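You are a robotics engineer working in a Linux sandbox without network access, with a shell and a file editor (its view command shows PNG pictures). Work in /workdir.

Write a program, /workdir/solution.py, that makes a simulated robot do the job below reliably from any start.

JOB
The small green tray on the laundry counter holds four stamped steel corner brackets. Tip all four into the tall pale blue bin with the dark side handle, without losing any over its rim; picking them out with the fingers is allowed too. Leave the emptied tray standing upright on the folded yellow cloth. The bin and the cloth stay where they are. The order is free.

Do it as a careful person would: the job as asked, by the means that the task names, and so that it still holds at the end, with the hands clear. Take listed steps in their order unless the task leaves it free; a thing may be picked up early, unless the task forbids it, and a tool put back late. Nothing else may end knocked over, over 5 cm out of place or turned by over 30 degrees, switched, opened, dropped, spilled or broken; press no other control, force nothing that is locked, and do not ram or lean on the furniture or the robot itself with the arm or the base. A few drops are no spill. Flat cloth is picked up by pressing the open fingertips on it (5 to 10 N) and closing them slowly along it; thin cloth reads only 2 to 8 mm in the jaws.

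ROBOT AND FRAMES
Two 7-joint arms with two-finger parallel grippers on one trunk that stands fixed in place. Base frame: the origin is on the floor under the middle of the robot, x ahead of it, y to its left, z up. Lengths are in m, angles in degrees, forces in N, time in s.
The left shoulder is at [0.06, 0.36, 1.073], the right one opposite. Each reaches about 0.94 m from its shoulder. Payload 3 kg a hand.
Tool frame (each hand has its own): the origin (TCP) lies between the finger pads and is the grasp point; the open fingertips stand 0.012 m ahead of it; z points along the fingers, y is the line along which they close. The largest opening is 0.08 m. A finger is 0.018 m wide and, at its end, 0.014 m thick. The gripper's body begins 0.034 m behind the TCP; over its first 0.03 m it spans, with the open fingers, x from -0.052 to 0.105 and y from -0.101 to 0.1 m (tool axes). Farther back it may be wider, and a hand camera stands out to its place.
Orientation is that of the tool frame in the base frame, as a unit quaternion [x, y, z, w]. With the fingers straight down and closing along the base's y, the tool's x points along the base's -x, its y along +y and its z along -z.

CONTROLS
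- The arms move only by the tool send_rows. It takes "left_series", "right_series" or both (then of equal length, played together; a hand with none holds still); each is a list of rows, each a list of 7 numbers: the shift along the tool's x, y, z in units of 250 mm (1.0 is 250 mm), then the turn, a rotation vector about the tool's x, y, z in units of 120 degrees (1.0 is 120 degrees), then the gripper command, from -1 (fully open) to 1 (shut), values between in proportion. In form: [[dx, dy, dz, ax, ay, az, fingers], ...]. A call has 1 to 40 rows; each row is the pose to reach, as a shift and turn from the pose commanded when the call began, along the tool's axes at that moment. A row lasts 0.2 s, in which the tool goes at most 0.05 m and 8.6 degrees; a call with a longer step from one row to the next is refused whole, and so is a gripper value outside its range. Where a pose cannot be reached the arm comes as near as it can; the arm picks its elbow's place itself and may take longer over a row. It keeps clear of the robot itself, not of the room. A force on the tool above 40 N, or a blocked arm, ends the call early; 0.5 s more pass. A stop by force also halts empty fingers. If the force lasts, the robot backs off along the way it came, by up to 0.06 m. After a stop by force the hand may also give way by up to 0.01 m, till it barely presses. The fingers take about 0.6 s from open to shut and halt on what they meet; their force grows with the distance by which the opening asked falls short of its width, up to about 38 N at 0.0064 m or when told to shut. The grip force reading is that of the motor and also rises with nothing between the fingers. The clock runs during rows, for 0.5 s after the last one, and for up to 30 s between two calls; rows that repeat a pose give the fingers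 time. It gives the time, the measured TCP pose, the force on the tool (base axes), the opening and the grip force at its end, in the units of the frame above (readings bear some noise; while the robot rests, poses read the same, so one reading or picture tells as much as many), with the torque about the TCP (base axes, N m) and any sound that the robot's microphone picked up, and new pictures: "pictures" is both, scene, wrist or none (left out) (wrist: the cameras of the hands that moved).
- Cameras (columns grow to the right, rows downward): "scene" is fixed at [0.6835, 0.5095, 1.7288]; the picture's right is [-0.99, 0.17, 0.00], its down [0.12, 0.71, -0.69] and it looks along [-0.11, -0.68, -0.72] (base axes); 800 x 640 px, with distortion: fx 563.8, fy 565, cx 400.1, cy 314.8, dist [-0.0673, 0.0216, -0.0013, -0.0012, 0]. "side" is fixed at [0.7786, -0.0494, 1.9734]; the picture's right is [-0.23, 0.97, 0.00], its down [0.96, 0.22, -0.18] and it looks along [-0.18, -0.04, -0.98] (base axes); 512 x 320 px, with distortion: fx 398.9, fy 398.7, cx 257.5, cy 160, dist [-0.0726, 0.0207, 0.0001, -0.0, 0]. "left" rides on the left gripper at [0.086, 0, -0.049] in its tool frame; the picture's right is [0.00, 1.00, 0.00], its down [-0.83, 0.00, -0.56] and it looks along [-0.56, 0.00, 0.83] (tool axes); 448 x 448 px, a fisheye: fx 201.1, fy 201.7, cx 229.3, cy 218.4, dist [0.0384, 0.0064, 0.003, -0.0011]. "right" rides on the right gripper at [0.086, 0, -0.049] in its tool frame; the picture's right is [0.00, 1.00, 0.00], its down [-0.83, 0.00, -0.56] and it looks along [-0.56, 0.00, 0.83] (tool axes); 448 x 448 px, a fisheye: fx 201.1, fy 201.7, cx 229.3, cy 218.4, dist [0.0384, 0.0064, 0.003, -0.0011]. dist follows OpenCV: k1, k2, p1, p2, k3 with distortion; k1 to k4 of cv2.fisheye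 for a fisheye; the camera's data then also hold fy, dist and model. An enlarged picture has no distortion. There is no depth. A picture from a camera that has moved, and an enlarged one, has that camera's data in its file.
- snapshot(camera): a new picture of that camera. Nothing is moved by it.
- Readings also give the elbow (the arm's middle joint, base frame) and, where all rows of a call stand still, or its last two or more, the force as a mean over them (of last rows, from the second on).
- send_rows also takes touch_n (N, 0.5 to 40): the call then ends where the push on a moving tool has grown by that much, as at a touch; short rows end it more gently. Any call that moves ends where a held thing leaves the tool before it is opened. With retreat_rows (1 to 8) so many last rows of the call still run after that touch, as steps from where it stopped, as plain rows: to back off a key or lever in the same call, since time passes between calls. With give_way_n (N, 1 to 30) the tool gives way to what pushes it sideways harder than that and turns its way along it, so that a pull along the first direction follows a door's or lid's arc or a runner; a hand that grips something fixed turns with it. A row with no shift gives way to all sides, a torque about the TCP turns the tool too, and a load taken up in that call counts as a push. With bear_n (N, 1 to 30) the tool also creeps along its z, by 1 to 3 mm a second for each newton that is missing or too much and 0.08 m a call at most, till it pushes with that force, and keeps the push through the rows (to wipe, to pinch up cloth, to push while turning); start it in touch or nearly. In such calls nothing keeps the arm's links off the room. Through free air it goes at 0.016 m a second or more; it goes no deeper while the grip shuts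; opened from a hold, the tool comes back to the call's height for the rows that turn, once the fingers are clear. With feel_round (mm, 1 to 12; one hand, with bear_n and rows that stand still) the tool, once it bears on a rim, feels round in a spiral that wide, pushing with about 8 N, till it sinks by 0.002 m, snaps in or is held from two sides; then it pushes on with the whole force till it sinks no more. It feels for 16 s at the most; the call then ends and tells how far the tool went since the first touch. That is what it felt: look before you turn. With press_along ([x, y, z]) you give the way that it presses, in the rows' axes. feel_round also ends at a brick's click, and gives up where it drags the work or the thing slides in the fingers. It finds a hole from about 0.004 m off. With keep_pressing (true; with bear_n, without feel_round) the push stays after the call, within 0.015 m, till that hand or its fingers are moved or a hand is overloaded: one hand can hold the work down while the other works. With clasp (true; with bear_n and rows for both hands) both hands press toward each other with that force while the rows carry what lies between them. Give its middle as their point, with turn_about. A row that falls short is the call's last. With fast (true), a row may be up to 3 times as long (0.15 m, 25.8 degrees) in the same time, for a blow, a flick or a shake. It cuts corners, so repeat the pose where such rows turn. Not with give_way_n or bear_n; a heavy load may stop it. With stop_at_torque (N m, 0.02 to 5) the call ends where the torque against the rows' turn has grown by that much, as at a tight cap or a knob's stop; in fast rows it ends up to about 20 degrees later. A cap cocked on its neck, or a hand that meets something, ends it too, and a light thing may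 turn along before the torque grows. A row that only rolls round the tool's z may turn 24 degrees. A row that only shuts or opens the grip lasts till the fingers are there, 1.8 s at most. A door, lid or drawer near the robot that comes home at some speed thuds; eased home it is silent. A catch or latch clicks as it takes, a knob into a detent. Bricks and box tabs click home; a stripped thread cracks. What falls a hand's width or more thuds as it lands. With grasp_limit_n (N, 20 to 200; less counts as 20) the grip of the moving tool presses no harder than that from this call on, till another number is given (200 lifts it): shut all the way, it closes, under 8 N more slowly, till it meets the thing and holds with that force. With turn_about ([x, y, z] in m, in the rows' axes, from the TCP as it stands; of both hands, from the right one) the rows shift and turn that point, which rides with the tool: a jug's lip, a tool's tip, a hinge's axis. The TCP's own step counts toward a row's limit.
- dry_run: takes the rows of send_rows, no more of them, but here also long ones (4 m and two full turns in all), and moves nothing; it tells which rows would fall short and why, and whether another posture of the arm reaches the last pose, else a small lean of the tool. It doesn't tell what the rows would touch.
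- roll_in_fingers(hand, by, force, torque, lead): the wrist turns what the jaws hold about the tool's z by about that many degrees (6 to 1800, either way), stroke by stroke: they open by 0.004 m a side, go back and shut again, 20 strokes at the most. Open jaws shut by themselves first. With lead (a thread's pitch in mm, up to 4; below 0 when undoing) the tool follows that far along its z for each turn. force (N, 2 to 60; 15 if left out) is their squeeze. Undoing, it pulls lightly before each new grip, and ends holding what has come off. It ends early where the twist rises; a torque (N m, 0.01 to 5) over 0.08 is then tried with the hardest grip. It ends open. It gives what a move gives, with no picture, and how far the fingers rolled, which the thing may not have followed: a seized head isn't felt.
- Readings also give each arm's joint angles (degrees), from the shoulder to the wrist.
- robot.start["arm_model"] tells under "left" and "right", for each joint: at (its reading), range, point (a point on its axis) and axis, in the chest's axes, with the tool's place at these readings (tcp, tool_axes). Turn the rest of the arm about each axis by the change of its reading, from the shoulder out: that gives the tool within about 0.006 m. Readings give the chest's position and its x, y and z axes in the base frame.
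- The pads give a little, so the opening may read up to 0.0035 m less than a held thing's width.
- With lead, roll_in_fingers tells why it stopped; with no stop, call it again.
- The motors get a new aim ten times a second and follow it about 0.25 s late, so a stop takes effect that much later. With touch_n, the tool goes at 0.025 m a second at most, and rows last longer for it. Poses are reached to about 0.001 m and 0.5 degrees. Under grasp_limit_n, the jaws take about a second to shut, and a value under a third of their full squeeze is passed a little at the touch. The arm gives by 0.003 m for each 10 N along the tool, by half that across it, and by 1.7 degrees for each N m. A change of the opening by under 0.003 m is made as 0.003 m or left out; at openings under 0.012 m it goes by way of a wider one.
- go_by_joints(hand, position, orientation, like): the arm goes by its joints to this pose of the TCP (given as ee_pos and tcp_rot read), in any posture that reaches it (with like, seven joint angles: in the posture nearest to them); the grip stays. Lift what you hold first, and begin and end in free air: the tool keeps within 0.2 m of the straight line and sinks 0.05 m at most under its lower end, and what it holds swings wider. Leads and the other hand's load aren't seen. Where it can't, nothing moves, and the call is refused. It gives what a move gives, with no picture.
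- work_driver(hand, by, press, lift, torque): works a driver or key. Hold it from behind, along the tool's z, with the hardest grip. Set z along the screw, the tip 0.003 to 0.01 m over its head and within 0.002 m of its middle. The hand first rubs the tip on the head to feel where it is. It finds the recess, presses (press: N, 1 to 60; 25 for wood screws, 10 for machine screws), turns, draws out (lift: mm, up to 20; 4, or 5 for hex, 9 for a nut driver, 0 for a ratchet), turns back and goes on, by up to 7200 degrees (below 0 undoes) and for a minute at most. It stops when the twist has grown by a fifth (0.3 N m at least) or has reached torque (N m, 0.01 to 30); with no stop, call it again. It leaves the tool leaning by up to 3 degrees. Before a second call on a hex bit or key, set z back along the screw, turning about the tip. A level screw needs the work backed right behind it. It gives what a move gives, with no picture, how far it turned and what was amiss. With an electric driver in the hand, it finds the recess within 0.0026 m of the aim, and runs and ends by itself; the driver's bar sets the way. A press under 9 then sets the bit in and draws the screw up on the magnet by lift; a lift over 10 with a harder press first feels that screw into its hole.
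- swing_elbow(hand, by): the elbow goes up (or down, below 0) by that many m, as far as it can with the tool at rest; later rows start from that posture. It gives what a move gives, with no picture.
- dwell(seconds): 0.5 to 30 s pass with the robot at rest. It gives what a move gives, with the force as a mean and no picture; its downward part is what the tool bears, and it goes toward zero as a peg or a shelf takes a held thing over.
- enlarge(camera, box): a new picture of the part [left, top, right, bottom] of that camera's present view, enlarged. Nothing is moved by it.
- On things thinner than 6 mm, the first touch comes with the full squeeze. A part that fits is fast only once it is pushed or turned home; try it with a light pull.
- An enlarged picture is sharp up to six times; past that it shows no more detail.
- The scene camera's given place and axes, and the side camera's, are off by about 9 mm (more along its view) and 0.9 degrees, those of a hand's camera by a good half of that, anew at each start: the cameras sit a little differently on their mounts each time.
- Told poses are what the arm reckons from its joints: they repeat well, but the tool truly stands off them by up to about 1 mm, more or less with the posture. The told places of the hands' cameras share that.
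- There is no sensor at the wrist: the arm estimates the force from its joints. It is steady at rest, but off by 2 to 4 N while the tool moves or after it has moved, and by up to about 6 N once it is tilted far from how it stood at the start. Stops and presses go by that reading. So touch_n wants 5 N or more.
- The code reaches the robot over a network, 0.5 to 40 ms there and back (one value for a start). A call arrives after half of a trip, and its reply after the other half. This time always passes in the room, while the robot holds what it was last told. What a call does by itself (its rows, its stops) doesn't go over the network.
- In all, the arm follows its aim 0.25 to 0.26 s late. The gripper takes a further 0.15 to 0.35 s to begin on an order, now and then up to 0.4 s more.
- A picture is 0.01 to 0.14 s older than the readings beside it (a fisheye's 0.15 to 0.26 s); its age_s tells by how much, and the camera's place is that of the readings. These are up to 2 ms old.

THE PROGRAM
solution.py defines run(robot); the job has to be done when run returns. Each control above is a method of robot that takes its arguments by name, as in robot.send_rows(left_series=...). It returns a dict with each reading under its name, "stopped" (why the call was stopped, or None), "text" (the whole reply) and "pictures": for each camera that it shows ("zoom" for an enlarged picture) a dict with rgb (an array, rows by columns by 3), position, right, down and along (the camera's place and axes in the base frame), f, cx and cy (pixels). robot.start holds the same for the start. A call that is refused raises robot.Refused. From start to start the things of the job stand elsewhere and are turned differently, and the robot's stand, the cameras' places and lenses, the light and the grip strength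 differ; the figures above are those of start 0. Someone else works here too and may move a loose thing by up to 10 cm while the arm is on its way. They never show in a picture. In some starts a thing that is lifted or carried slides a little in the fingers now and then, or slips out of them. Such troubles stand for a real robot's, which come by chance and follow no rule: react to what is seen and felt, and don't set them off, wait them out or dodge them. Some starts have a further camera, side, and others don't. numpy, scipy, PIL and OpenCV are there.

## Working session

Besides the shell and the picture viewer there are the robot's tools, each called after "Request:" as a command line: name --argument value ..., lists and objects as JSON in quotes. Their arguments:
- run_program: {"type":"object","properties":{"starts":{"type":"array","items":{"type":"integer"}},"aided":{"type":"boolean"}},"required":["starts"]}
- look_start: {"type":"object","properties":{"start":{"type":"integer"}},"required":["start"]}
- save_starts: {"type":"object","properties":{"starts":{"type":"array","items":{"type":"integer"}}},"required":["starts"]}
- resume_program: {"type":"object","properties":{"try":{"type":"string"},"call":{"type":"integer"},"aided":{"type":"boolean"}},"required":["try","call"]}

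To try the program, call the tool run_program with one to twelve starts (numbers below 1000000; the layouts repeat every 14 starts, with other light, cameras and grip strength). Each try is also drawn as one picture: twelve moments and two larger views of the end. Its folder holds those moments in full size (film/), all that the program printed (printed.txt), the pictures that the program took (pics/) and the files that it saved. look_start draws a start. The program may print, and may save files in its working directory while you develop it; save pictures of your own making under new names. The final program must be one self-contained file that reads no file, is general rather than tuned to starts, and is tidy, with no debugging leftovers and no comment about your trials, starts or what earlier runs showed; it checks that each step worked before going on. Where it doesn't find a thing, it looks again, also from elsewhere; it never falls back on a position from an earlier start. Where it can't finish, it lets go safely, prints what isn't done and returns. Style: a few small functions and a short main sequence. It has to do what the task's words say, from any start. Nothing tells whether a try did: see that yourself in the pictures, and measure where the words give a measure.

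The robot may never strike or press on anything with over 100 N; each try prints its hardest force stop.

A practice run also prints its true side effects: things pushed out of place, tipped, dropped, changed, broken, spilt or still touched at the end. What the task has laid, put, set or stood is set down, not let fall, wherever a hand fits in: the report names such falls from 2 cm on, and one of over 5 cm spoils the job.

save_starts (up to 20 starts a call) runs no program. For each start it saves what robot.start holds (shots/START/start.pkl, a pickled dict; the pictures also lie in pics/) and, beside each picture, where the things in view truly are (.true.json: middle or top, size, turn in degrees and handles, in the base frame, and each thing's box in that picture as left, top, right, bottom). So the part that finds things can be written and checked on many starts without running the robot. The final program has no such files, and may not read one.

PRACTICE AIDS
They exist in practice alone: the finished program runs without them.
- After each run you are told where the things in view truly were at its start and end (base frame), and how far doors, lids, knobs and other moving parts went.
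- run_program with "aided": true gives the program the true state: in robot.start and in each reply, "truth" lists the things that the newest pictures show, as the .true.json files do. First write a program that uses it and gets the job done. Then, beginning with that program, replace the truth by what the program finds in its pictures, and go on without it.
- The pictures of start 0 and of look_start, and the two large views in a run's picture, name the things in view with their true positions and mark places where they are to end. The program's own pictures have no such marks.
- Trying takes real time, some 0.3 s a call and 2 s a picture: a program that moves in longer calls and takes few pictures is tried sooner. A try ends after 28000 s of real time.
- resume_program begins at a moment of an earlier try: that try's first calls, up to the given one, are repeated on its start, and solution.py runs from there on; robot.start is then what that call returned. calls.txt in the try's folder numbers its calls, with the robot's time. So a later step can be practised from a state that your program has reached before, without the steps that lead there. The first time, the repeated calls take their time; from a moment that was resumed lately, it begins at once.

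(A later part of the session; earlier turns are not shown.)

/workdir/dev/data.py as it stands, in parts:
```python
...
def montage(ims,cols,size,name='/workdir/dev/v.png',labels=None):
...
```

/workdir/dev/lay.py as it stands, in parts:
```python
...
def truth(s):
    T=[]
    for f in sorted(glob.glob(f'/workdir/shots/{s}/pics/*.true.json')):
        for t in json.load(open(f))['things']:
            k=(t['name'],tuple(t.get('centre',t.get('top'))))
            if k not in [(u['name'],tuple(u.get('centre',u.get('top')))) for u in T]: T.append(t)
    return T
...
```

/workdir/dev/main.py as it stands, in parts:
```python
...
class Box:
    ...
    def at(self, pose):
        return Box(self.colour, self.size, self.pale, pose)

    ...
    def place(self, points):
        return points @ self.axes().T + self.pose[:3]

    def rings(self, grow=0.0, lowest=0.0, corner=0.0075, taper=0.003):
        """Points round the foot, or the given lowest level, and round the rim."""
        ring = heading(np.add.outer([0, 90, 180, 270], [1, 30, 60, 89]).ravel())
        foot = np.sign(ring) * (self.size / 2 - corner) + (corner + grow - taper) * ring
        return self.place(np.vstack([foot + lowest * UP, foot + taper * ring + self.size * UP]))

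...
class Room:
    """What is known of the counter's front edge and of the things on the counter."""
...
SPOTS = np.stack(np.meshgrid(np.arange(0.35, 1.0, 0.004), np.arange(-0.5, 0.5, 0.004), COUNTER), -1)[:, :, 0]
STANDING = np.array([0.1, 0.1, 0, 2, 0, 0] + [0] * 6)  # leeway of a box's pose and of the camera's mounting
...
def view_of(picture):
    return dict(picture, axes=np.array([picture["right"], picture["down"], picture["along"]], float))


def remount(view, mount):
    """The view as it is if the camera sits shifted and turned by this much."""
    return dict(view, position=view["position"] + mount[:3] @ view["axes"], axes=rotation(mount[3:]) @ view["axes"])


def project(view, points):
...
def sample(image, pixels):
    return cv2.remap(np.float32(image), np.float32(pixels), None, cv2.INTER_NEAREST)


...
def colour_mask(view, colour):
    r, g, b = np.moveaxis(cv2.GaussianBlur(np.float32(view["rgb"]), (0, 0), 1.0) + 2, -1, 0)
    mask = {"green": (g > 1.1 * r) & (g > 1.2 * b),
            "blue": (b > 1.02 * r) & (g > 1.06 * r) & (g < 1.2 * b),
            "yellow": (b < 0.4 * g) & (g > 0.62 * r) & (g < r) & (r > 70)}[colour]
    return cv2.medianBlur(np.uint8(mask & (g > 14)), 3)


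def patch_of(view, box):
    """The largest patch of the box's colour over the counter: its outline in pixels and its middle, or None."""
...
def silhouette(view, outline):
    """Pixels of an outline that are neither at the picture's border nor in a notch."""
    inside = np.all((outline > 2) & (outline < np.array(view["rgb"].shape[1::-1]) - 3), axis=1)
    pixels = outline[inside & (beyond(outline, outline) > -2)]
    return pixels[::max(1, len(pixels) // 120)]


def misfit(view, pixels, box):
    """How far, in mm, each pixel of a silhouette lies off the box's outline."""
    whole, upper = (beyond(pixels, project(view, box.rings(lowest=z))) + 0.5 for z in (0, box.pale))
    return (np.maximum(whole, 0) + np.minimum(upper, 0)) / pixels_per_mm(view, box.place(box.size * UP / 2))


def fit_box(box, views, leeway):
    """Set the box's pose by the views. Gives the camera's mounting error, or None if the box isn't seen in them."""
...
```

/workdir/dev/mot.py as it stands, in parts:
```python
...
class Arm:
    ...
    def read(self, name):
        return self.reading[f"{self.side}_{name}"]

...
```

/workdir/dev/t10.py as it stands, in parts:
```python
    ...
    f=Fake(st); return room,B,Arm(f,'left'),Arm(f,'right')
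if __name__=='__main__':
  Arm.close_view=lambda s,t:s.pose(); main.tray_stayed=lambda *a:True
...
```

```bash
cd /workdir; cat dev/tracer.py; cat dev/digest.py; cat dev/data.py; cat solution.py
```

```text
"""Development wrapper: logs what main.py does and compares with the truth when aided."""
import sys,time,pickle,traceback,numpy as np
import main
from main import *
S=type('S',(),dict(truth=None,t=0,log=[],depth=0))
def get(name,key='centre'): return [t for t in S.truth or [] if t['name']==name and key in t]
def say(*a): print('%6.1f'%S.t,' '*S.depth,*a)
class Rec:
    def __init__(s,robot): s.r=robot; s.start=robot.start; S.truth=robot.start.get('truth'); s.Refused=robot.Refused; s.n=0
    def __getattr__(s,n):
        def f(**kw):
            o=getattr(s.r,n)(**kw); s.n+=1; S.n=s.n; S.t=o.get('time_s',S.t)
            if o.get('pictures'): S.truth=o.get('truth')
            extra=[l for l in o['text'].split('\n') if 'reach' in l or 'hardest' in l and o['stopped'] or 'heard' in l]
            if o['stopped'] or extra:
                side='left' if 'left_series' in kw else 'right'
                say('! #%d'%s.n,(o['stopped'] or '').split(';')[0][:110],extra,o[side+'_ee_pos'],o[side+'_force'],o[side+'_gripper_width'])
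            return o
        return f
def hook(name,show,owner=main):
    f=getattr(owner,name)
    def g(*a,**k):
        t0=time.time(); r=f(*a,**k); txt=show(r,*a,**k)
        if txt is not None: say(name,txt,'(%.0fs)'%(time.time()-t0) if time.time()-t0>3 else '')
        return r
    setattr(owner,name,g)
def show_fit(r,box,views,leeway):
    if r is None: return box.colour+' FAILED'
    t={'green':get('ready tray'),'blue':get('dehumidifier tank','top'),'yellow':get('microfibre cloth')}[box.colour]
    e=((box.pose[:2]-t[0].get('centre',t[0].get('top'))[:2])*1000).round(),round((np.degrees(box.pose[3])-t[0].get('yaw',8)+90)%180-90) if t else '' if t else 0
    return '%s %d views %s %s err %s %s'%(box.colour,len(views),box.pose[:3].round(3),np.degrees(box.pose[3:]).round(),*e)
def show_fit_safe(r,box,views,leeway):
    try: return show_fit(r,box,views,leeway)
    except IndexError: return '%s %d views %s %s'%(box.colour,len(views),box.pose[:3].round(3),np.degrees(box.pose[3:]).round())
def show_br(r,views,room,centre):
    T=np.array([t['centre'] for t in get('corner bracket')]).reshape(-1,3)
    S.log.append(dict(views=[{k:v for k,v in w.items()} for w in views],centre=centre,most=room.remaining,truth=S.truth,found=[tuple(b) for b in r],t=S.t,room=(room.edge,room.tray.pose,room.bin.pose,room.cloth.pose)))
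    return 'L%d at %s: '%(len(S.log)-1,centre[:2].round(2))+' '.join('%.2f/%.0f'%(b.match,1000*distance(T,b.corner+b.axes@[.019,.019,0]).min(initial=.999)) for b in r)+('  true here: %s'%[(t['centre'],t['tilt']) for t in get('corner bracket') if t['tilt']>5 and np.abs(t['centre']-centre)[:2].max()<0.1] if len(T) else '')
def show_inplace(r,view,box,within):
    p=patch_of(view,box); m=np.percentile(np.abs(misfit(view,silhouette(view,p[0]),box)),70) if p else -1
    return None if r and m<0.6*within else '%s %s %.1f'%(box.colour,r,m)
def install():
    np.set_printoptions(precision=3,suppress=True,linewidth=200)
    hook('fit_box',show_fit_safe); hook('find_brackets',show_br); hook('in_place',show_inplace)
    hook('best_pinch',lambda r,*a:r and '%.1f %s %.3f'%(r.cost,r.pose.round(3),r.opening) or 'NONE')
    hook('take',lambda r,arm,*a:'#%d %s width %.4f'%(S.n,r,arm.width()))
    hook('drop_in_bin',lambda r,*a:'#%d %s'%(S.n,r))
    hook('move_tray',lambda r,arm,room,b,goal,*a:'#%d %s to %s'%(S.n,r,goal))
    hook('go',lambda r,*a,**k:None if r else 'FAILED',main.Arm)
def fumble(chance,most,tray_chance=0.0):
    """Test only: let go of what is carried at a random place, to practise the recovery."""
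    move=main.Arm.move; st=dict(n=0,tray=0,rng=None)
    def m(arm,poses,opening=None,rest=1,**kw):
        st['rng']=rng=st['rng'] or np.random.default_rng(int(abs(arm.robot.start['left_ee_pos'][0]*1e4)))
        held=arm.holds() and opening in(None,0) and not kw and distance(arm.pose()[:3],poses[-1][:3])>0.05
        br=held and arm.side=='right' and poses[-1][2]>1.1 and st['n']<most and rng.random()<chance
        tr=held and arm.side=='left' and st['tray']<1 and rng.random()<tray_chance
        if not(br or tr): return move(arm,poses,opening,rest,**kw)
        st['n' if br else 'tray']+=1
        path=spread([arm.pose(),*poses],0.005); p=path[int(rng.uniform(0.1,0.55 if br and path[0][2]>1.1 else 1)*(len(path)-1))]
        if tr: move(arm,poses[:1],None,0)
        move(arm,[p],None,0); move(arm,[p],arm.width()+0.008,1); move(arm,[p],0,3); say('FUMBLE',p[:3]); return False
    main.Arm.move=m
def run(robot,job=None):
    out=sys.stdout; sys.stdout=open('out.txt','w',buffering=1); install(); t0=time.time()
    try: (job or main.run)(Rec(robot))
    except Exception: traceback.print_exc(file=sys.stdout); print('CRASH',file=out)
    say('real %.0f s'%(time.time()-t0))
    pickle.dump(S.log,open('log.pkl','wb'))
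import sys,glob,re
def digest(d,full=False):
    L=open(d+'/out.txt').read().split('\n'); out=[]
    for l in L:
        s=l[7:].strip()
        if not s: continue
        if not full:
            if s.startswith('fit_box') and 'FAILED' not in s:
                m=re.search(r'err \[\s*(\S+)\s+(\S+)\]',s)
                if not m or max(abs(float(m[1])),abs(float(m[2])))<=(3 if 'green' in s else 16): continue
            if s.startswith('!') and ("['heard: thud" in s and 'stopped' not in s): continue
            if s.startswith('best_pinch') and 'NONE' not in s and float(s.split()[1])<3: continue
            if s.startswith('take') and 'True' in s: continue
            if s.startswith('in_place') and 'True' in s: continue
            if s.startswith('drop_in_bin') and 'True' in s: out[-1]+=' +'; continue
            if 'left hand): the force on the tool changed' in s and ', 0.95' in s: continue
        s=s.replace('the force on the tool changed by as much as was asked','touch').replace('stopped in row','row').replace('find_brackets ','').replace('  true here: []','').replace('true here: ','T')
        out.append(re.sub(r' *\(\d+s\)','',re.sub(r'\s+',' ',l[:6].strip().split('.')[0]+' '+s if l[:6].strip()[:1].isdigit() else l))[:230])
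    print('==',d.split('/')[-1]); print('\n'.join(out))
for a in sys.argv[1:]:
    if a!='-f':
        for d in sorted(glob.glob(f'/workdir/runs/{a}*')): digest(d,'-f' in sys.argv)
import pickle,glob,cv2,numpy as np
def log(run): return pickle.load(open(f'/workdir/runs/{run}/log.pkl','rb'))
RUNS=['004_start0','004_start1']+[f'005_start{s}' for s in range(2,14)]
def montage(ims,cols,size,name='/workdir/dev/v.png',labels=None):
    out=[]
    for i,im in enumerate(ims):
        im=cv2.resize(im,(size,size),interpolation=cv2.INTER_AREA)
        im=np.ascontiguousarray(im[:,:,::-1]) if im.ndim==3 else cv2.cvtColor(im,cv2.COLOR_GRAY2BGR)
        if labels: cv2.putText(im,str(labels[i]),(3,14),0,0.45,(0,255,255),1)
        out.append(im)
    while len(out)%cols: out.append(out[0]*0)
    cv2.imwrite(name,np.vstack([np.hstack(out[i:i+cols]) for i in range(0,len(out),cols)]))
import sys; sys.path.insert(0,'/workdir/dev')
import tracer
tracer.fumble(0.45,4,0.7)
run=tracer.run
```

```bash
cd /workdir; cp solution.py dev/stub_fumble.py; cp dev/main.py solution.py; cp dev/main.py dev/old/main_v1.py; ls runs/010_start31; python dev/digest.py 010_start34 | head -70
```

```text
calls.txt
film
film.png
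log.pkl
out.txt
pics
printed.txt
solution.py
== 010_start34
16 L0 at [0.79 0.02]: 0.46/2 0.44/1 0.42/2 0.42/3
33 move_tray #19 True to [0.662 0.012 0.92 ]
40 L1 at [0.66 0.01]: 0.38/3 0.34/3 0.33/3 0.32/4
52 L2 at [0.79 0.01]: 0.33/29
52 best_pinch 6.7 [ 0.698 0.008 0.943 3.836 0.5 -7.455] 0.016
58 go FAILED
62 L3 at [0.79 0.14]: 0.36/202 0.30/204
62 best_pinch NONE
76 L4 at [ 0.79 -0.12]: 
76 best_pinch NONE
86 L5 at [0.66 0.14]: 0.31/134
86 best_pinch 5.8 [ 0.584 0.136 0.937 9.848 -1.126 6.489] 0.016
97 L6 at [ 0.66 -0.12]: 
97 best_pinch NONE
97 go FAILED
97 go FAILED
102 L7 at [0.79 0.27]: 
102 best_pinch NONE
111 L8 at [0.54 0.01]: 0.36/5 0.33/4
111 go FAILED
111 go FAILED
111 go FAILED
111 L9 at [ 0.79 -0.25]: 
111 best_pinch NONE
122 L10 at [0.54 0.14]: 
122 best_pinch NONE
128 ! #69 ['right hand out of reach, approached as far as the arm can: row 15 (row 15: the arm would meet the other arm; short by 0.01 m and 5.0 degrees)'] [0.5408, 0.2619, 1.1652] [1.2, -2.8, -2.5] 0.0796
128 go FAILED
128 go FAILED
131 L11 at [0.66 0.27]: 
131 best_pinch NONE
140 L12 at [ 0.54 -0.12]: 0.28/202
140 best_pinch 4.9 [ 0.465 -0.138 0.935 -0.557 -0.063 -6.518] 0.016
157 FUMBLE [ 0.643 -0.132 1.135]
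157 go FAILED
157 drop_in_bin #86 False
165 L13 at [0.66 0.01]: 0.39/5 0.37/3 0.35/3 0.30/38
181 FUMBLE [0.61 0.032 1.066]
181 drop_in_bin #103 False
191 L14 at [0.66 0.01]: 0.36/3 0.33/3 0.33/4
203 L15 at [0.54 0.01]: 0.30/2
203 best_pinch 4.7 [ 0.612 0.029 0.96 98.494 0.597 0.089] 0.016
213 L16 at [0.66 0.14]: 0.30/126
213 best_pinch 5.7 [ 0.579 0.166 0.939 6.213 1.004 -9.223] 0.016
224 L17 at [0.54 0.14]: 
224 best_pinch NONE
234 L18 at [ 0.66 -0.12]: 0.34/5 T[([0.626, -0.135, 0.94], 90)]
234 best_pinch NONE
249 L19 at [ 0.54 -0.12]: 0.28/4 T[([0.626, -0.135, 0.94], 90)]
249 best_pinch NONE
265 L20 at [0.79 0.01]: 0.36/32
265 best_pinch 5.7 [ 0.689 0.034 0.942 15.839 -0.893 3.148] 0.016
270 go FAILED
274 L21 at [0.79 0.14]: 0.36/195 0.30/230
274 best_pinch NONE
288 L22 at [ 0.79 -0.12]: 
288 best_pinch NONE
294 ! #158 ['right hand out of reach, approached as far as the arm can: row 20 (row 20: the arm would meet the other arm; short by 0.021 m and 2.0 degrees)'] [0.5518, 0.2641, 1.1711] [0.8, -2.7, -0.4] 0.08
294 go FAILED
294 go FAILED
298 L23 at [0.66 0.27]: 
298 best_pinch NONE
306 L24 at [0.54 0.27]: 
306 best_pinch NONE
317 L25 at [ 0.54 -0.25]: 0.31/204 0.29/128 0.29/74
317 best_pinch 4.0 [ 0.461 -0.241 0.931 -0.538 -11.996 0.494] 0.016
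337 FUMBLE [ 0.669 -0.117 1.135]
337 go FAILED
337 drop_in_bin #181 False
```

Request:
run_program --starts '[40,41]'

```text
start 40: the program ran to its end; ended at 187 s after 117 calls; force stops 0; side effects: none; picture: runs/011_start40/film.png
truly, at the start (base frame, m): corner bracket middle [0.565, 0.021, 0.944], turned -146.0 degrees; dehumidifier tank top [0.688, -0.284, 0.924], turned -89.0 degrees; corner bracket middle [0.593, -0.021, 0.944], turned -146.0 degrees; corner bracket middle [0.607, 0.049, 0.944], turned -146.0 degrees; corner bracket middle [0.635, 0.007, 0.944], turned -146.0 degrees; ready tray middle [0.6, 0.014, 0.932], turned -56.0 degrees; microfibre cloth middle [0.692, 0.212, 0.931], its own corners [[0.776, 0.321, 0.923], [0.766, 0.325, 0.928], [0.764, 0.324, 0.934], [0.778, 0.302, 0.941]], 28% lying open
truly, at the end (base frame, m): corner bracket middle [0.671, -0.304, 0.945], turned -147.0 degrees; dehumidifier tank top [0.687, -0.284, 0.924], turned -89.0 degrees; corner bracket middle [0.676, -0.282, 0.944], turned 177.0 degrees; corner bracket middle [0.654, -0.281, 0.935], turned -146.0 degrees; corner bracket middle [0.673, -0.234, 0.932], turned 42.0 degrees; ready tray middle [0.693, 0.209, 0.954], turned -56.0 degrees; microfibre cloth middle [0.692, 0.212, 0.931], its own corners [[0.776, 0.321, 0.923], [0.766, 0.325, 0.928], [0.764, 0.324, 0.934], [0.778, 0.302, 0.941]], 28% lying open; first element switch middle [0.818, -0.425, 1.34], turned to 50.0 degrees (shut 0.0, open 50.0); second element switch middle [0.818, -0.495, 1.34], turned to 50.0 degrees (shut 0.0, open 50.0); dehumidifier tank middle [0.663, -0.284, 0.995], turned -89.0 degrees; loop shut-off valve middle [0.698, -0.662, 1.494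], turned to 90.0 degrees (shut 0.0, open 90.0); boiler temperature dial middle [0.815, -0.47, 1.455], turned to 90.0 degrees (shut 0.0, open 180.0); pump speed dial middle [0.807, -0.623, 1.3], turned to 60.0 degrees (shut 0.0, open 120.0)
truly, parts that move: first element switch turns from 0 (shut) to 50 (open) degrees: 50 at the start, 50 to 50 on the way, 50 at the end; second element switch turns from 0 (shut) to 50 (open) degrees: 50 at the start, 50 to 50 on the way, 50 at the end; boiler temperature dial turns from 0 (shut) to 180 (open) degrees: 90 at the start, 90 to 90 on the way, 90 at the end; pump speed dial turns from 0 (shut) to 120 (open) degrees: 60 at the start, 60 to 60 on the way, 60 at the end; loop shut-off valve turns from 0 (shut) to 90 (open) degrees: 90 at the start, 90 to 90 on the way, 90 at the end; drying rack breaker turns from 0 (shut) to 50 (open) degrees: 50 at the start, 50 to 50 on the way, 50 at the end

start 41: the program ran to its end; ended at 13 s after 9 calls; force stops 0; side effects: none; picture: runs/011_start41/film.png
truly, at the start (base frame, m): corner bracket middle [0.625, -0.036, 0.944], turned 12.0 degrees; dehumidifier tank top [0.804, -0.217, 0.924], turned -50.0 degrees; corner bracket middle [0.616, 0.013, 0.944], turned 12.0 degrees; corner bracket middle [0.576, -0.045, 0.944], turned 12.0 degrees; corner bracket middle [0.567, 0.004, 0.944], turned 12.0 degrees; ready tray middle [0.596, -0.016, 0.932], turned 102.0 degrees; microfibre cloth middle [0.692, 0.212, 0.931], its own corners [[0.776, 0.321, 0.923], [0.766, 0.325, 0.928], [0.764, 0.324, 0.934], [0.778, 0.302, 0.941]], 28% lying open; first element switch middle [0.818, -0.425, 1.34], turned to 50.0 degrees (shut 0.0, open 50.0)
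truly, at the end (base frame, m): corner bracket middle [0.625, -0.036, 0.944], turned 12.0 degrees; dehumidifier tank top [0.804, -0.217, 0.924], turned -50.0 degrees; corner bracket middle [0.616, 0.013, 0.944], turned 12.0 degrees; corner bracket middle [0.576, -0.045, 0.944], turned 12.0 degrees; corner bracket middle [0.567, 0.004, 0.944], turned 12.0 degrees; ready tray middle [0.596, -0.016, 0.932], turned 102.0 degrees; microfibre cloth middle [0.692, 0.212, 0.931], its own corners [[0.776, 0.321, 0.923], [0.766, 0.325, 0.928], [0.764, 0.324, 0.934], [0.778, 0.302, 0.941]], 28% lying open; first element switch middle [0.818, -0.425, 1.34], turned to 50.0 degrees (shut 0.0, open 50.0)
truly, parts that move: first element switch turns from 0 (shut) to 50 (open) degrees: 50 at the start, 50 to 50 on the way, 50 at the end; second element switch turns from 0 (shut) to 50 (open) degrees: 50 at the start, 50 to 50 on the way, 50 at the end; pump speed dial turns from 0 (shut) to 120 (open) degrees: 60 at the start, 60 to 60 on the way, 60 at the end
Stopped: the bin or the cloth can't be found.
Not done: 4 of the brackets are not known to be in the bin.
Not done: the tray does not stand on the cloth.
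```

```bash
cd /workdir; ls runs/011_start41/pics; cat runs/011_start41/calls.txt; python - <<'E'
import sys; sys.path.insert(0,'dev')
import glob,cv2,json,numpy as np,main,data
fs=sorted(glob.glob('runs/011_start41/pics/*right.png'))
ims=[]
for f in fs[-4:]:
    im=cv2.imread(f)[:,:,::-1]; ims.append(im)
for f in fs[-4:]:
    im=cv2.imread(f)[:,:,::-1]
    ims.append(np.dstack([main.colour_mask({'rgb':im},c)*255 for c in ('yellow','green','blue')]))
data.montage(ims,4,448)
print(open(fs[-1].replace('.png','.json')).read())
E
```

```text
000_left.json
000_left.png
000_right.json
000_right.png
000_scene.json
000_scene.png
000_side.json
000_side.png
003_right.json
003_right.png
006_right.json
006_right.png
008_right.json
008_right.png
011_right.json
011_right.png
1 3.0 s send_rows
2 4.9 s send_rows
3 4.9 s snapshot
4 7.6 s send_rows
5 7.7 s snapshot
6 10.4 s send_rows
7 10.4 s snapshot
8 13.4 s send_rows
9 13.5 s snapshot
{"position": [0.3518, -0.202, 1.2858], "right": [-0.0031, 1.0, 0.0072], "down": [0.5861, -0.0041, 0.8102], "along": [0.8103, 0.0067, -0.5861], "f": 201.1, "cx": 229.3, "cy": 218.4, "fy": 201.7, "dist": [0.0384, 0.0064, 0.003, -0.0011], "model": "fisheye", "age_s": 0.223}
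```

View /workdir/dev/v.png

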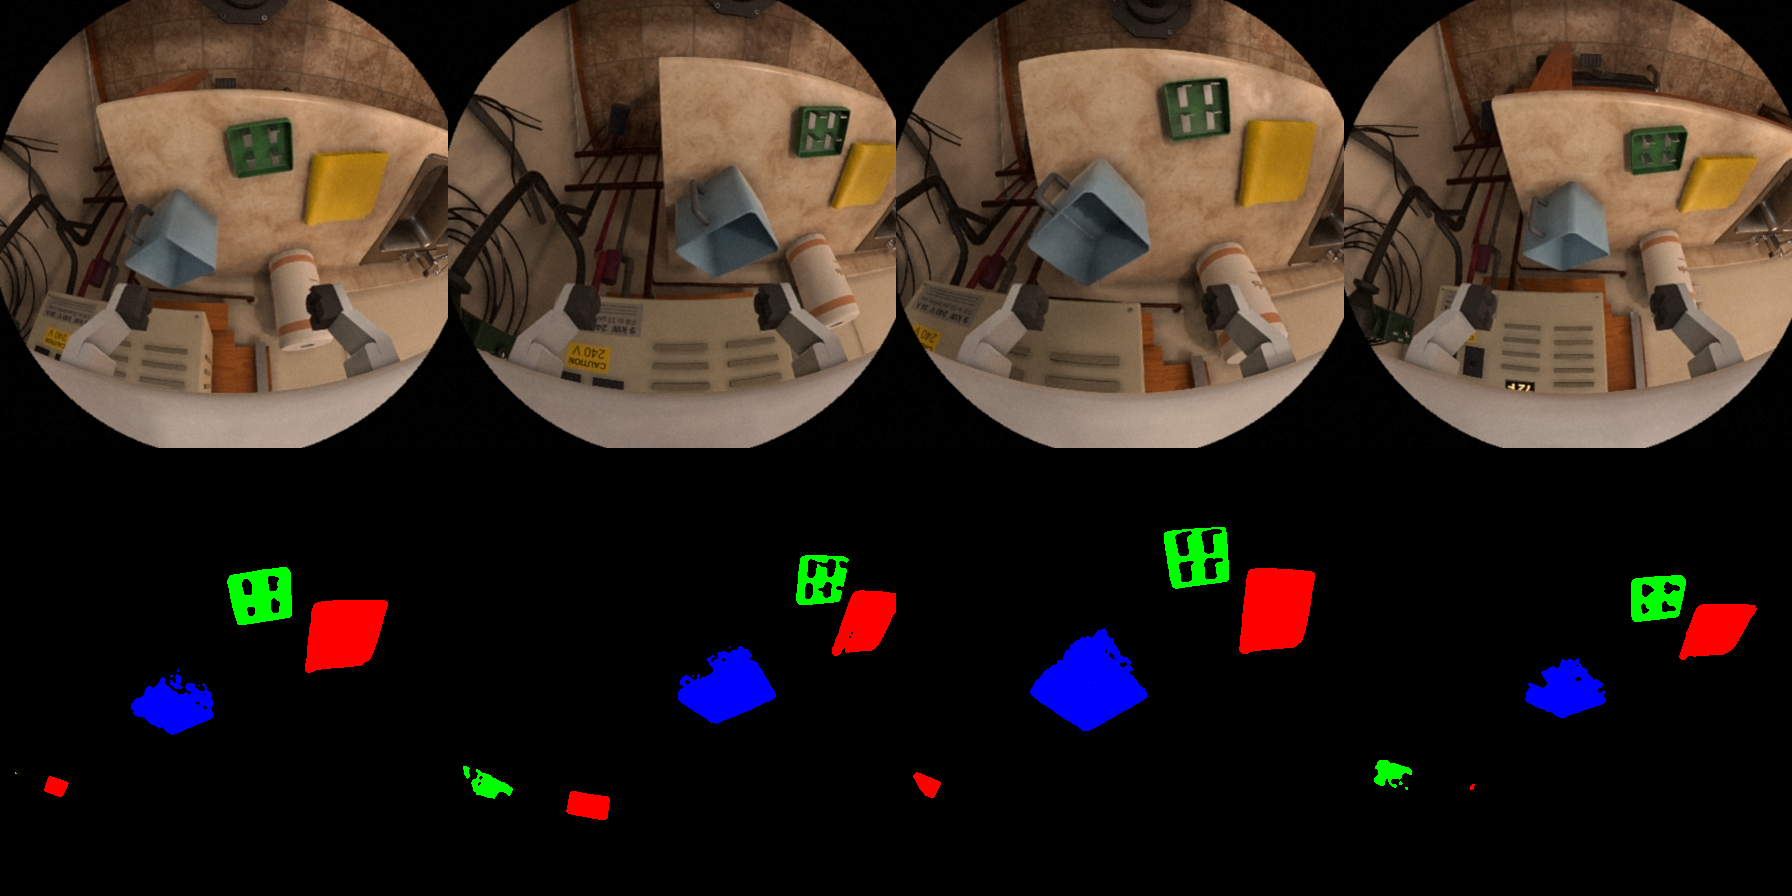

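```bash
cd /workdir; cat > dev/t12.py <<'E'
import sys; sys.path.insert(0,'dev')
import glob,cv2,json,numpy as np,main,data
from main import *
np.set_printoptions(precision=3,suppress=True,linewidth=200)
def load(f):
    d=json.load(open(f.replace('.png','.json'))); d={k:(np.array(v) if isinstance(v,list) else v) for k,v in d.items()}; d['rgb']=cv2.imread(f)[:,:,::-1].copy(); return view_of(d)
if __name__=='__main__':
    V=[load(f) for f in sorted(glob.glob('runs/011_start41/pics/*right.png'))[-4:]]
    room=Room()
    for n in (2,3,4):
        for b in (room.bin,room.cloth):
            b.pose=None
            print(n,b.colour,fit_box(b,V[:n],STANDING) is not None,b.pose)
            if b.pose is None:
                for v in V[:n]:
                    p=patch_of(v,b); print('   ',p and (len(p[0]),p[1]))
    b=room.bin.at(np.array([0.804-0.016,-0.217+0.019,0.92,np.radians(-50),0,0]))
    for v in V: 
        p=patch_of(v,b); print(np.percentile(np.abs(misfit(v,silhouette(v,p[0]),b)),[25,50,75]))
E
python dev/t12.py
```

```text
2 blue False None
    (294, array([ 0.891, -0.241,  0.92 ]))
    (288, array([ 0.879, -0.194,  0.92 ]))
2 yellow True [0.681 0.209 0.92  0.143 0.    0.   ]
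3 blue False None
    (294, array([ 0.891, -0.241,  0.92 ]))
    (288, array([ 0.879, -0.194,  0.92 ]))
    (293, array([ 0.86 , -0.237,  0.92 ]))
3 yellow True [0.68  0.209 0.92  0.144 0.    0.   ]
4 blue False None
    (294, array([ 0.891, -0.241,  0.92 ]))
    (288, array([ 0.879, -0.194,  0.92 ]))
    (293, array([ 0.86 , -0.237,  0.92 ]))
    (229, array([ 0.89 , -0.221,  0.92 ]))
4 yellow True [0.681 0.209 0.92  0.144 0.    0.   ]
[ 4.356  5.899 27.877]
[ 4.449 14.501 18.699]
[ 4.698  9.215 16.265]
[ 5.661  8.177 11.543]
```

```bash
cd /workdir; cat > dev/t13.py <<'E'
from t12 import *
V=[load(f) for f in sorted(glob.glob('runs/011_start41/pics/*right.png'))[-4:]]
room=Room()
b=room.bin.at(np.array([0.804,-0.217,0.92,np.radians(-50),0,0]))
ims=[]
for v in V: 
    p=patch_of(v,b); s=silhouette(v,p[0]); print(len(s),np.percentile(np.abs(misfit(v,s,b)),[25,50,75]))
    im=v['rgb'].copy(); 
    c=project(v,b.place(np.array([0,0,.07]))).astype(int)
    k=6; im=cv2.resize(im[c[1]-70:c[1]+70,c[0]-70:c[0]+70],None,fx=k,fy=k,interpolation=cv2.INTER_CUBIC)
    f=lambda q:((q-c+70+.5)*k).astype(np.int32)
    for z,col in((0,(255,0,0)),(b.pale,(255,255,0))): cv2.polylines(im,[cv2.convexHull(f(project(v,b.rings(lowest=z))))],True,col,1)
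    for q in f(s): cv2.circle(im,tuple(q),2,(0,255,0),-1)
    ims.append(im)
data.montage(ims,4,450)
seen = [(view, silhouette(view, patch[0]), patch[1]) for view in V if (patch := patch_of(view, b))]
leeway=STANDING; box=b
def residuals(steps, guess):
    pose, mount = np.split(guess + steps * leeway, 2)
    return np.concatenate([misfit(remount(v, mount), pixels, box.at(pose)) / 3 for v, pixels, _ in seen] + [steps])
guesses = [np.r_[np.mean([middle for *_, middle in seen], axis=0), yaw, [0] * 8] for yaw in np.arange(4) * np.pi / 4]+[np.r_[b.pose,[0]*6]]
for g in guesses:
    fit=least_squares(residuals, np.zeros(12), args=(g,), loss="soft_l1", f_scale=0.25, max_nfev=40)
    print((g+fit.x*leeway)[:4],fit.cost,np.median(np.abs(fit.fun)),fit.nfev)
E
cd /workdir; PYTHONPATH=dev python dev/t13.py
```

```text
Traceback (most recent call last):
  File "/workdir/dev/t13.py", line 1, in <module>
    from t12 import *
  File "/workdir/dev/t12.py", line 2, in <module>
    import glob,cv2,json,numpy as np,main,data
ModuleNotFoundError: No module named 'cv2'
```

View /workdir/dev/v.png

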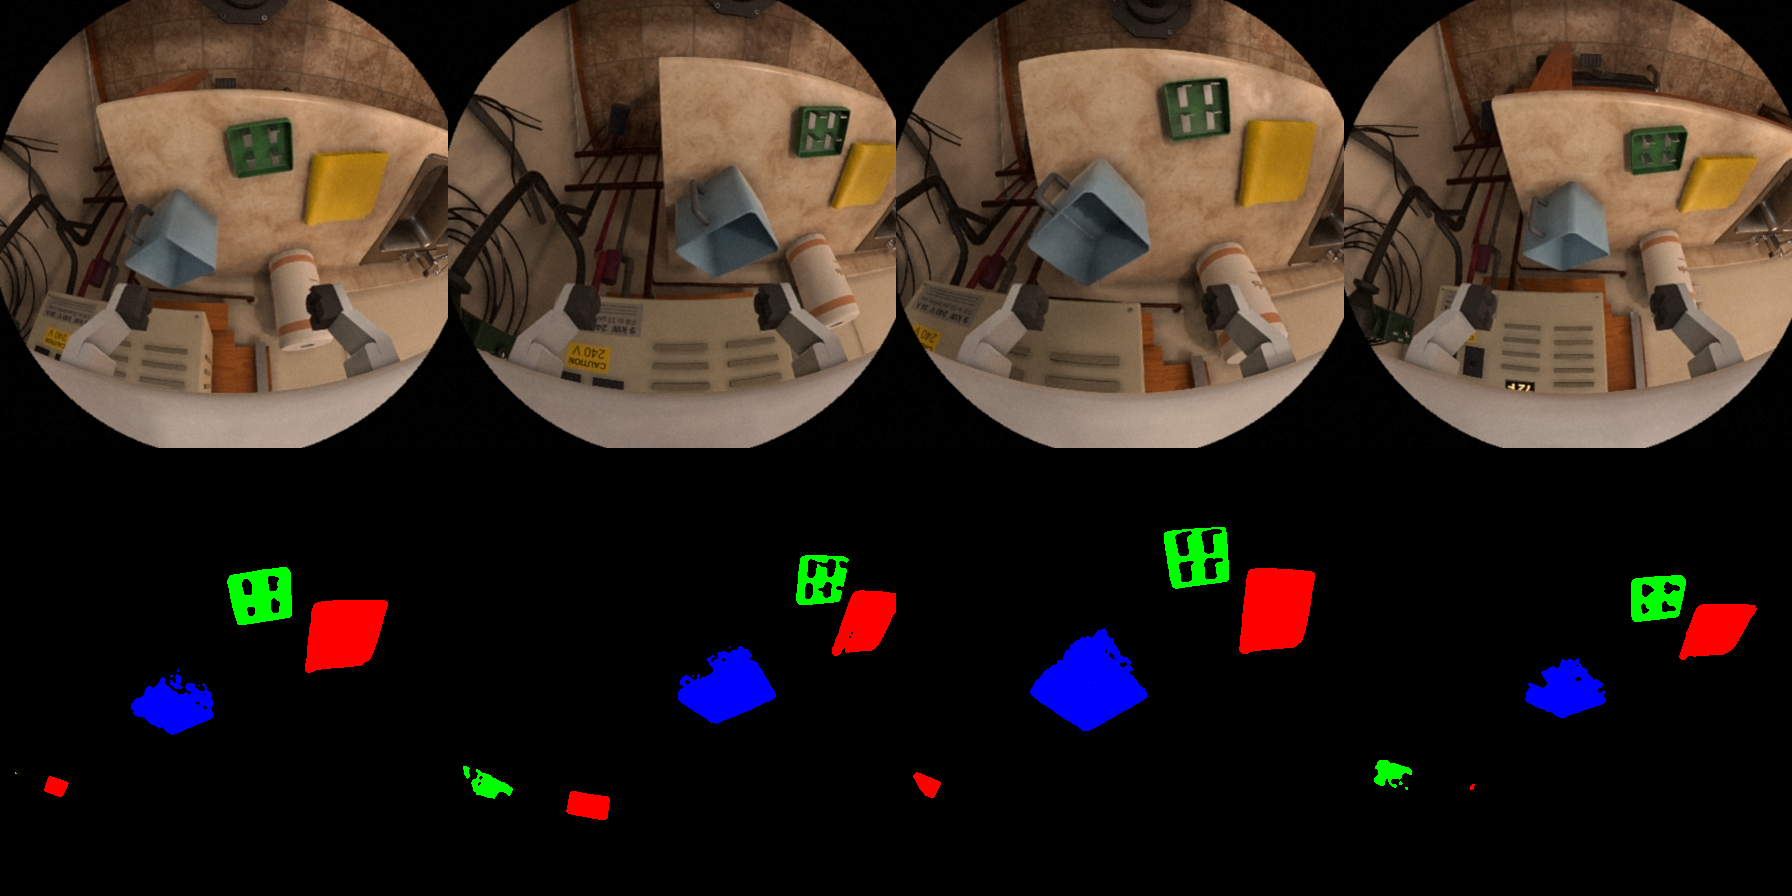

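```bash
cd /workdir; python dev/t13.py
```

```text
153 [ 5.7    9.428 13.231]
200 [4.082 5.518 9.699]
221 [3.002 4.96  6.755]
157 [ 4.735  5.955 10.966]
[ 0.818 -0.218  0.92  -0.005] 725.3470704774053 4.023529689405445 11
[ 0.809 -0.226  0.92   0.919] 459.50458354475245 1.8601643921632744 9
[ 0.812 -0.217  0.92   2.082] 448.56996884655683 2.4475002429012016 15
[ 0.808 -0.225  0.92   2.339] 415.88587155171507 2.0938699438778605 10
[ 0.808 -0.225  0.92  -0.803] 415.76276491368606 2.093641621272812 11
```

View /workdir/dev/v.png

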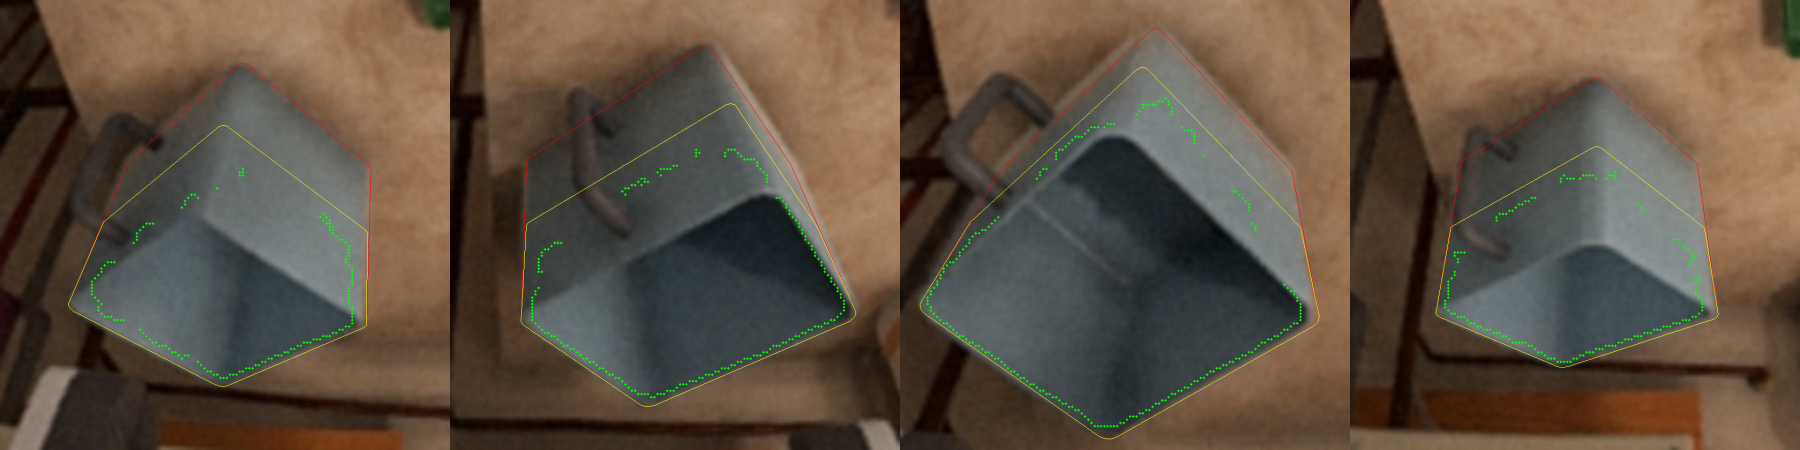

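```bash
cd /workdir; ls shots/1000 shots/1000/pics; python - <<'E'
import json
d=json.load(open('/workdir/shots/1000/pics/000_right.true.json')); print(str(d)[:1500])
E
cat dev/t9.py | head -40
```

```text
shots/1000:
pics
start.pkl

shots/1000/pics:
000_left.json
000_left.png
000_left.true.json
000_right.json
000_right.png
000_right.true.json
000_scene.json
000_scene.png
000_scene.true.json
000_side.json
000_side.png
000_side.true.json
{'time_s': 0.0, 'things': [{'name': 'corner bracket', 'centre': [0.821, 0.001, 0.944], 'size': [0.04, 0.016, 0.04], 'yaw': 12.0, 'tilt': 0, 'foot_top_z': [0.924, 0.964], 'box': [299, 249, 308, 260]}, {'name': 'dehumidifier tank', 'top': [0.667, -0.254, 0.924], 'size': [0.164, 0.144], 'yaw': 141.0}, {'name': 'corner bracket', 'centre': [0.81, 0.05, 0.944], 'size': [0.04, 0.016, 0.04], 'yaw': 12.0, 'tilt': 0, 'foot_top_z': [0.924, 0.964], 'box': [314, 246, 325, 257]}, {'name': 'corner bracket', 'centre': [0.772, -0.009, 0.944], 'size': [0.04, 0.016, 0.04], 'yaw': 12.0, 'tilt': 0, 'foot_top_z': [0.924, 0.964], 'box': [299, 238, 309, 247]}, {'name': 'corner bracket', 'centre': [0.761, 0.04, 0.944], 'size': [0.04, 0.016, 0.04], 'yaw': 12.0, 'tilt': 0, 'foot_top_z': [0.924, 0.964], 'box': [316, 236, 327, 244]}, {'name': 'ready tray', 'centre': [0.791, 0.021, 0.932], 'size': [0.12, 0.11, 0.025], 'yaw': 102.0, 'tilt': 0, 'foot_top_z': [0.92, 0.945], 'box': [290, 229, 333, 267]}, {'name': 'microfibre cloth', 'centre': [0.692, 0.212, 0.931], 'corners': [[0.606, 0.099, 0.923], [0.8, 0.123, 0.923], [0.776, 0.321, 0.923], [0.579, 0.29, 0.923]], 'top_z': 0.947, 'own_corners': [[0.776, 0.321, 0.923], [0.766, 0.325, 0.928], [0.764, 0.324, 0.934], [0.778, 0.302, 0.941]], 'lies_open': 0.28, 'box': [339, 181, 408, 253]}, {'name': 'dehumidifier tank', 'centre':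 [0.682, -0.235, 0.995], 'size': [0.17, 0.199, 0.15], 'yaw': 141.0, 'tilt': 0, 'foot_top_z': [0.92, 1.07], 'handles': [[0.739, -0.165, 1.
from main import *; from data import *; from lay import get,truth
np.set_printoptions(precision=0,suppress=True,linewidth=200)
def err(box,t,k='centre',per=180): return np.r_[(box.pose[:2]-t[k][:2])*1000,(np.degrees(box.pose[3])-t.get('yaw',6)+per/2)%per-per/2] if box.pose is not None else None
for s in range(1000,1028):
    st=pickle.load(open(f'/workdir/shots/{s}/start.pkl','rb')); T=truth(s); room=Room()
    V=[view_of(st['pictures'][c]) for c in ('right',)]
    for b in (room.tray,room.bin,room.cloth): fit_box(b,V,STANDING)
    print(s%14,'%.3f'%counter_edge(V),err(room.tray,get(T,'ready tray')[0]),err(room.bin,get(T,'dehumidifier tank','top')[0],'top'),err(room.cloth,get(T,'microfibre cloth')[0],per=90))
```

```bash
cd /workdir; cat > dev/t14.py <<'E'
from main import *; from data import *; from lay import get,truth
import sys
np.set_printoptions(precision=2,suppress=True,linewidth=220)
def chroma(v):
    r,g,b=np.moveaxis(np.log(cv2.GaussianBlur(np.float32(v['rgb']),(0,0),1.0)+2),-1,0); return np.dstack([g-r,b-r])
def hullmask(v,box,grow=0):
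    return cv2.fillPoly(np.zeros(v['rgb'].shape[:2],np.uint8),[cv2.convexHull(np.int32(np.round(project(v,box.rings(grow)))))],1)>0
rows=[]
for s in range(1000,1040):
    st=pickle.load(open(f'/workdir/shots/{s}/start.pkl','rb')); T=truth(s); room=Room()
    t=get(T,'dehumidifier tank','top')[0]; room.bin.pose=np.r_[t['top'][:2],0.92,np.radians(t['yaw']),0,0]
    t=get(T,'ready tray')[0]; room.tray.pose=np.r_[t['centre'][:2],0.92,np.radians(t['yaw']),0,0]
    t=get(T,'microfibre cloth')[0]; room.cloth.pose=np.r_[t['centre'][:2],0.92,0.12,0,0]
    for c in ('right','left'):
        v=view_of(st['pictures'][c]); ch=chroma(v)
        palm=np.median(ch[405:430,180:280].reshape(-1,2),0)
        sp=SPOTS[(SPOTS[...,0]>0.52)&(SPOTS[...,0]<0.8)&(np.abs(SPOTS[...,1])<0.3)]
        cnt=np.median(sample(ch,project(v,sp)[None])[0],0)
        b=ch[hullmask(v,room.bin,-0.01)]; tr=ch[hullmask(v,room.tray,-0.005)]; cl=ch[hullmask(v,room.cloth,-0.02)]
        rows.append(np.r_[s,palm,cnt,np.percentile(b,20,axis=0),np.percentile(b,50,axis=0),np.percentile(tr,50,axis=0),np.percentile(cl,50,axis=0),v['rgb'][405:430,180:280].mean()])
R=np.array(rows); 
names='palm counter bin20 bin50 tray cloth'.split()
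for ref,nm in ((0*R[:,1:3],'raw'),(R[:,1:3],'palm'),(R[:,3:5],'counter')):
    print(nm)
    for k,n in enumerate(names):
        x=R[:,1+2*k:3+2*k]-ref; print('  ',n,'mean',x.mean(0),'sd',x.std(0),'min',x.min(0),'max',x.max(0))
import t12
for f in sorted(glob.glob('runs/011_start41/pics/*right.png')):
    v=t12.load(f); ch=chroma(v); print(np.median(ch[405:430,180:280].reshape(-1,2),0),np.median(sample(ch,project(v,sp)[None])[0],0))
o=np.argsort(R[::2,4]); ims=[pickle.load(open(f'/workdir/shots/{int(R[2*k,0])}/start.pkl','rb'))['pictures']['right']['rgb'] for k in list(o[:4])+list(o[-4:])]
montage(ims,4,400)
E
python dev/t14.py
```

```text
raw
   palm mean [-0.07 -0.12] sd [0.03 0.05] min [-0.14 -0.3 ] max [0.02 0.05]
   counter mean [-0.22 -0.5 ] sd [0.02 0.04] min [-0.3  -0.63] max [-0.15 -0.4 ]
   bin20 mean [0.09 0.09] sd [0.04 0.07] min [-0.07 -0.11] max [0.17 0.22]
   bin50 mean [0.13 0.17] sd [0.03 0.06] min [0.04 0.03] max [0.19 0.26]
   tray mean [ 0.29 -0.22] sd [0.07 0.06] min [ 0.1  -0.46] max [ 0.43 -0.03]
   cloth mean [-0.27 -1.83] sd [0.03 0.28] min [-0.35 -2.3 ] max [-0.2  -1.34]
palm
   palm mean [0. 0.] sd [0. 0.] min [0. 0.] max [0. 0.]
   counter mean [-0.16 -0.39] sd [0.02 0.04] min [-0.19 -0.47] max [-0.09 -0.21]
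   bin20 mean [0.15 0.21] sd [0.04 0.07] min [-0.03 -0.08] max [0.23 0.42]
   bin50 mean [0.2  0.28] sd [0.03 0.06] min [0.13 0.15] max [0.29 0.52]
   tray mean [ 0.35 -0.1 ] sd [0.06 0.05] min [ 0.2  -0.26] max [0.46 0.11]
   cloth mean [-0.21 -1.71] sd [0.02 0.29] min [-0.25 -2.17] max [-0.12 -1.21]
counter
   palm mean [0.16 0.39] sd [0.02 0.04] min [0.09 0.21] max [0.19 0.47]
   counter mean [0. 0.] sd [0. 0.] min [0. 0.] max [0. 0.]
   bin20 mean [0.31 0.59] sd [0.03 0.05] min [0.15 0.38] max [0.36 0.69]
   bin50 mean [0.35 0.67] sd [0.02 0.03] min [0.31 0.59] max [0.4  0.74]
   tray mean [0.51 0.28] sd [0.07 0.05] min [0.32 0.17] max [0.62 0.37]
   cloth mean [-0.05 -1.32] sd [0.01 0.26] min [-0.07 -1.78] max [ 0.02 -0.86]
[-0.117 -0.206] [-0.272 -0.584]
[-0.115 -0.212] [-0.264 -0.573]
[-0.134 -0.232] [-0.259 -0.562]
[-0.118 -0.215] [-0.256 -0.558]
[-0.112 -0.204] [-0.263 -0.571]
```

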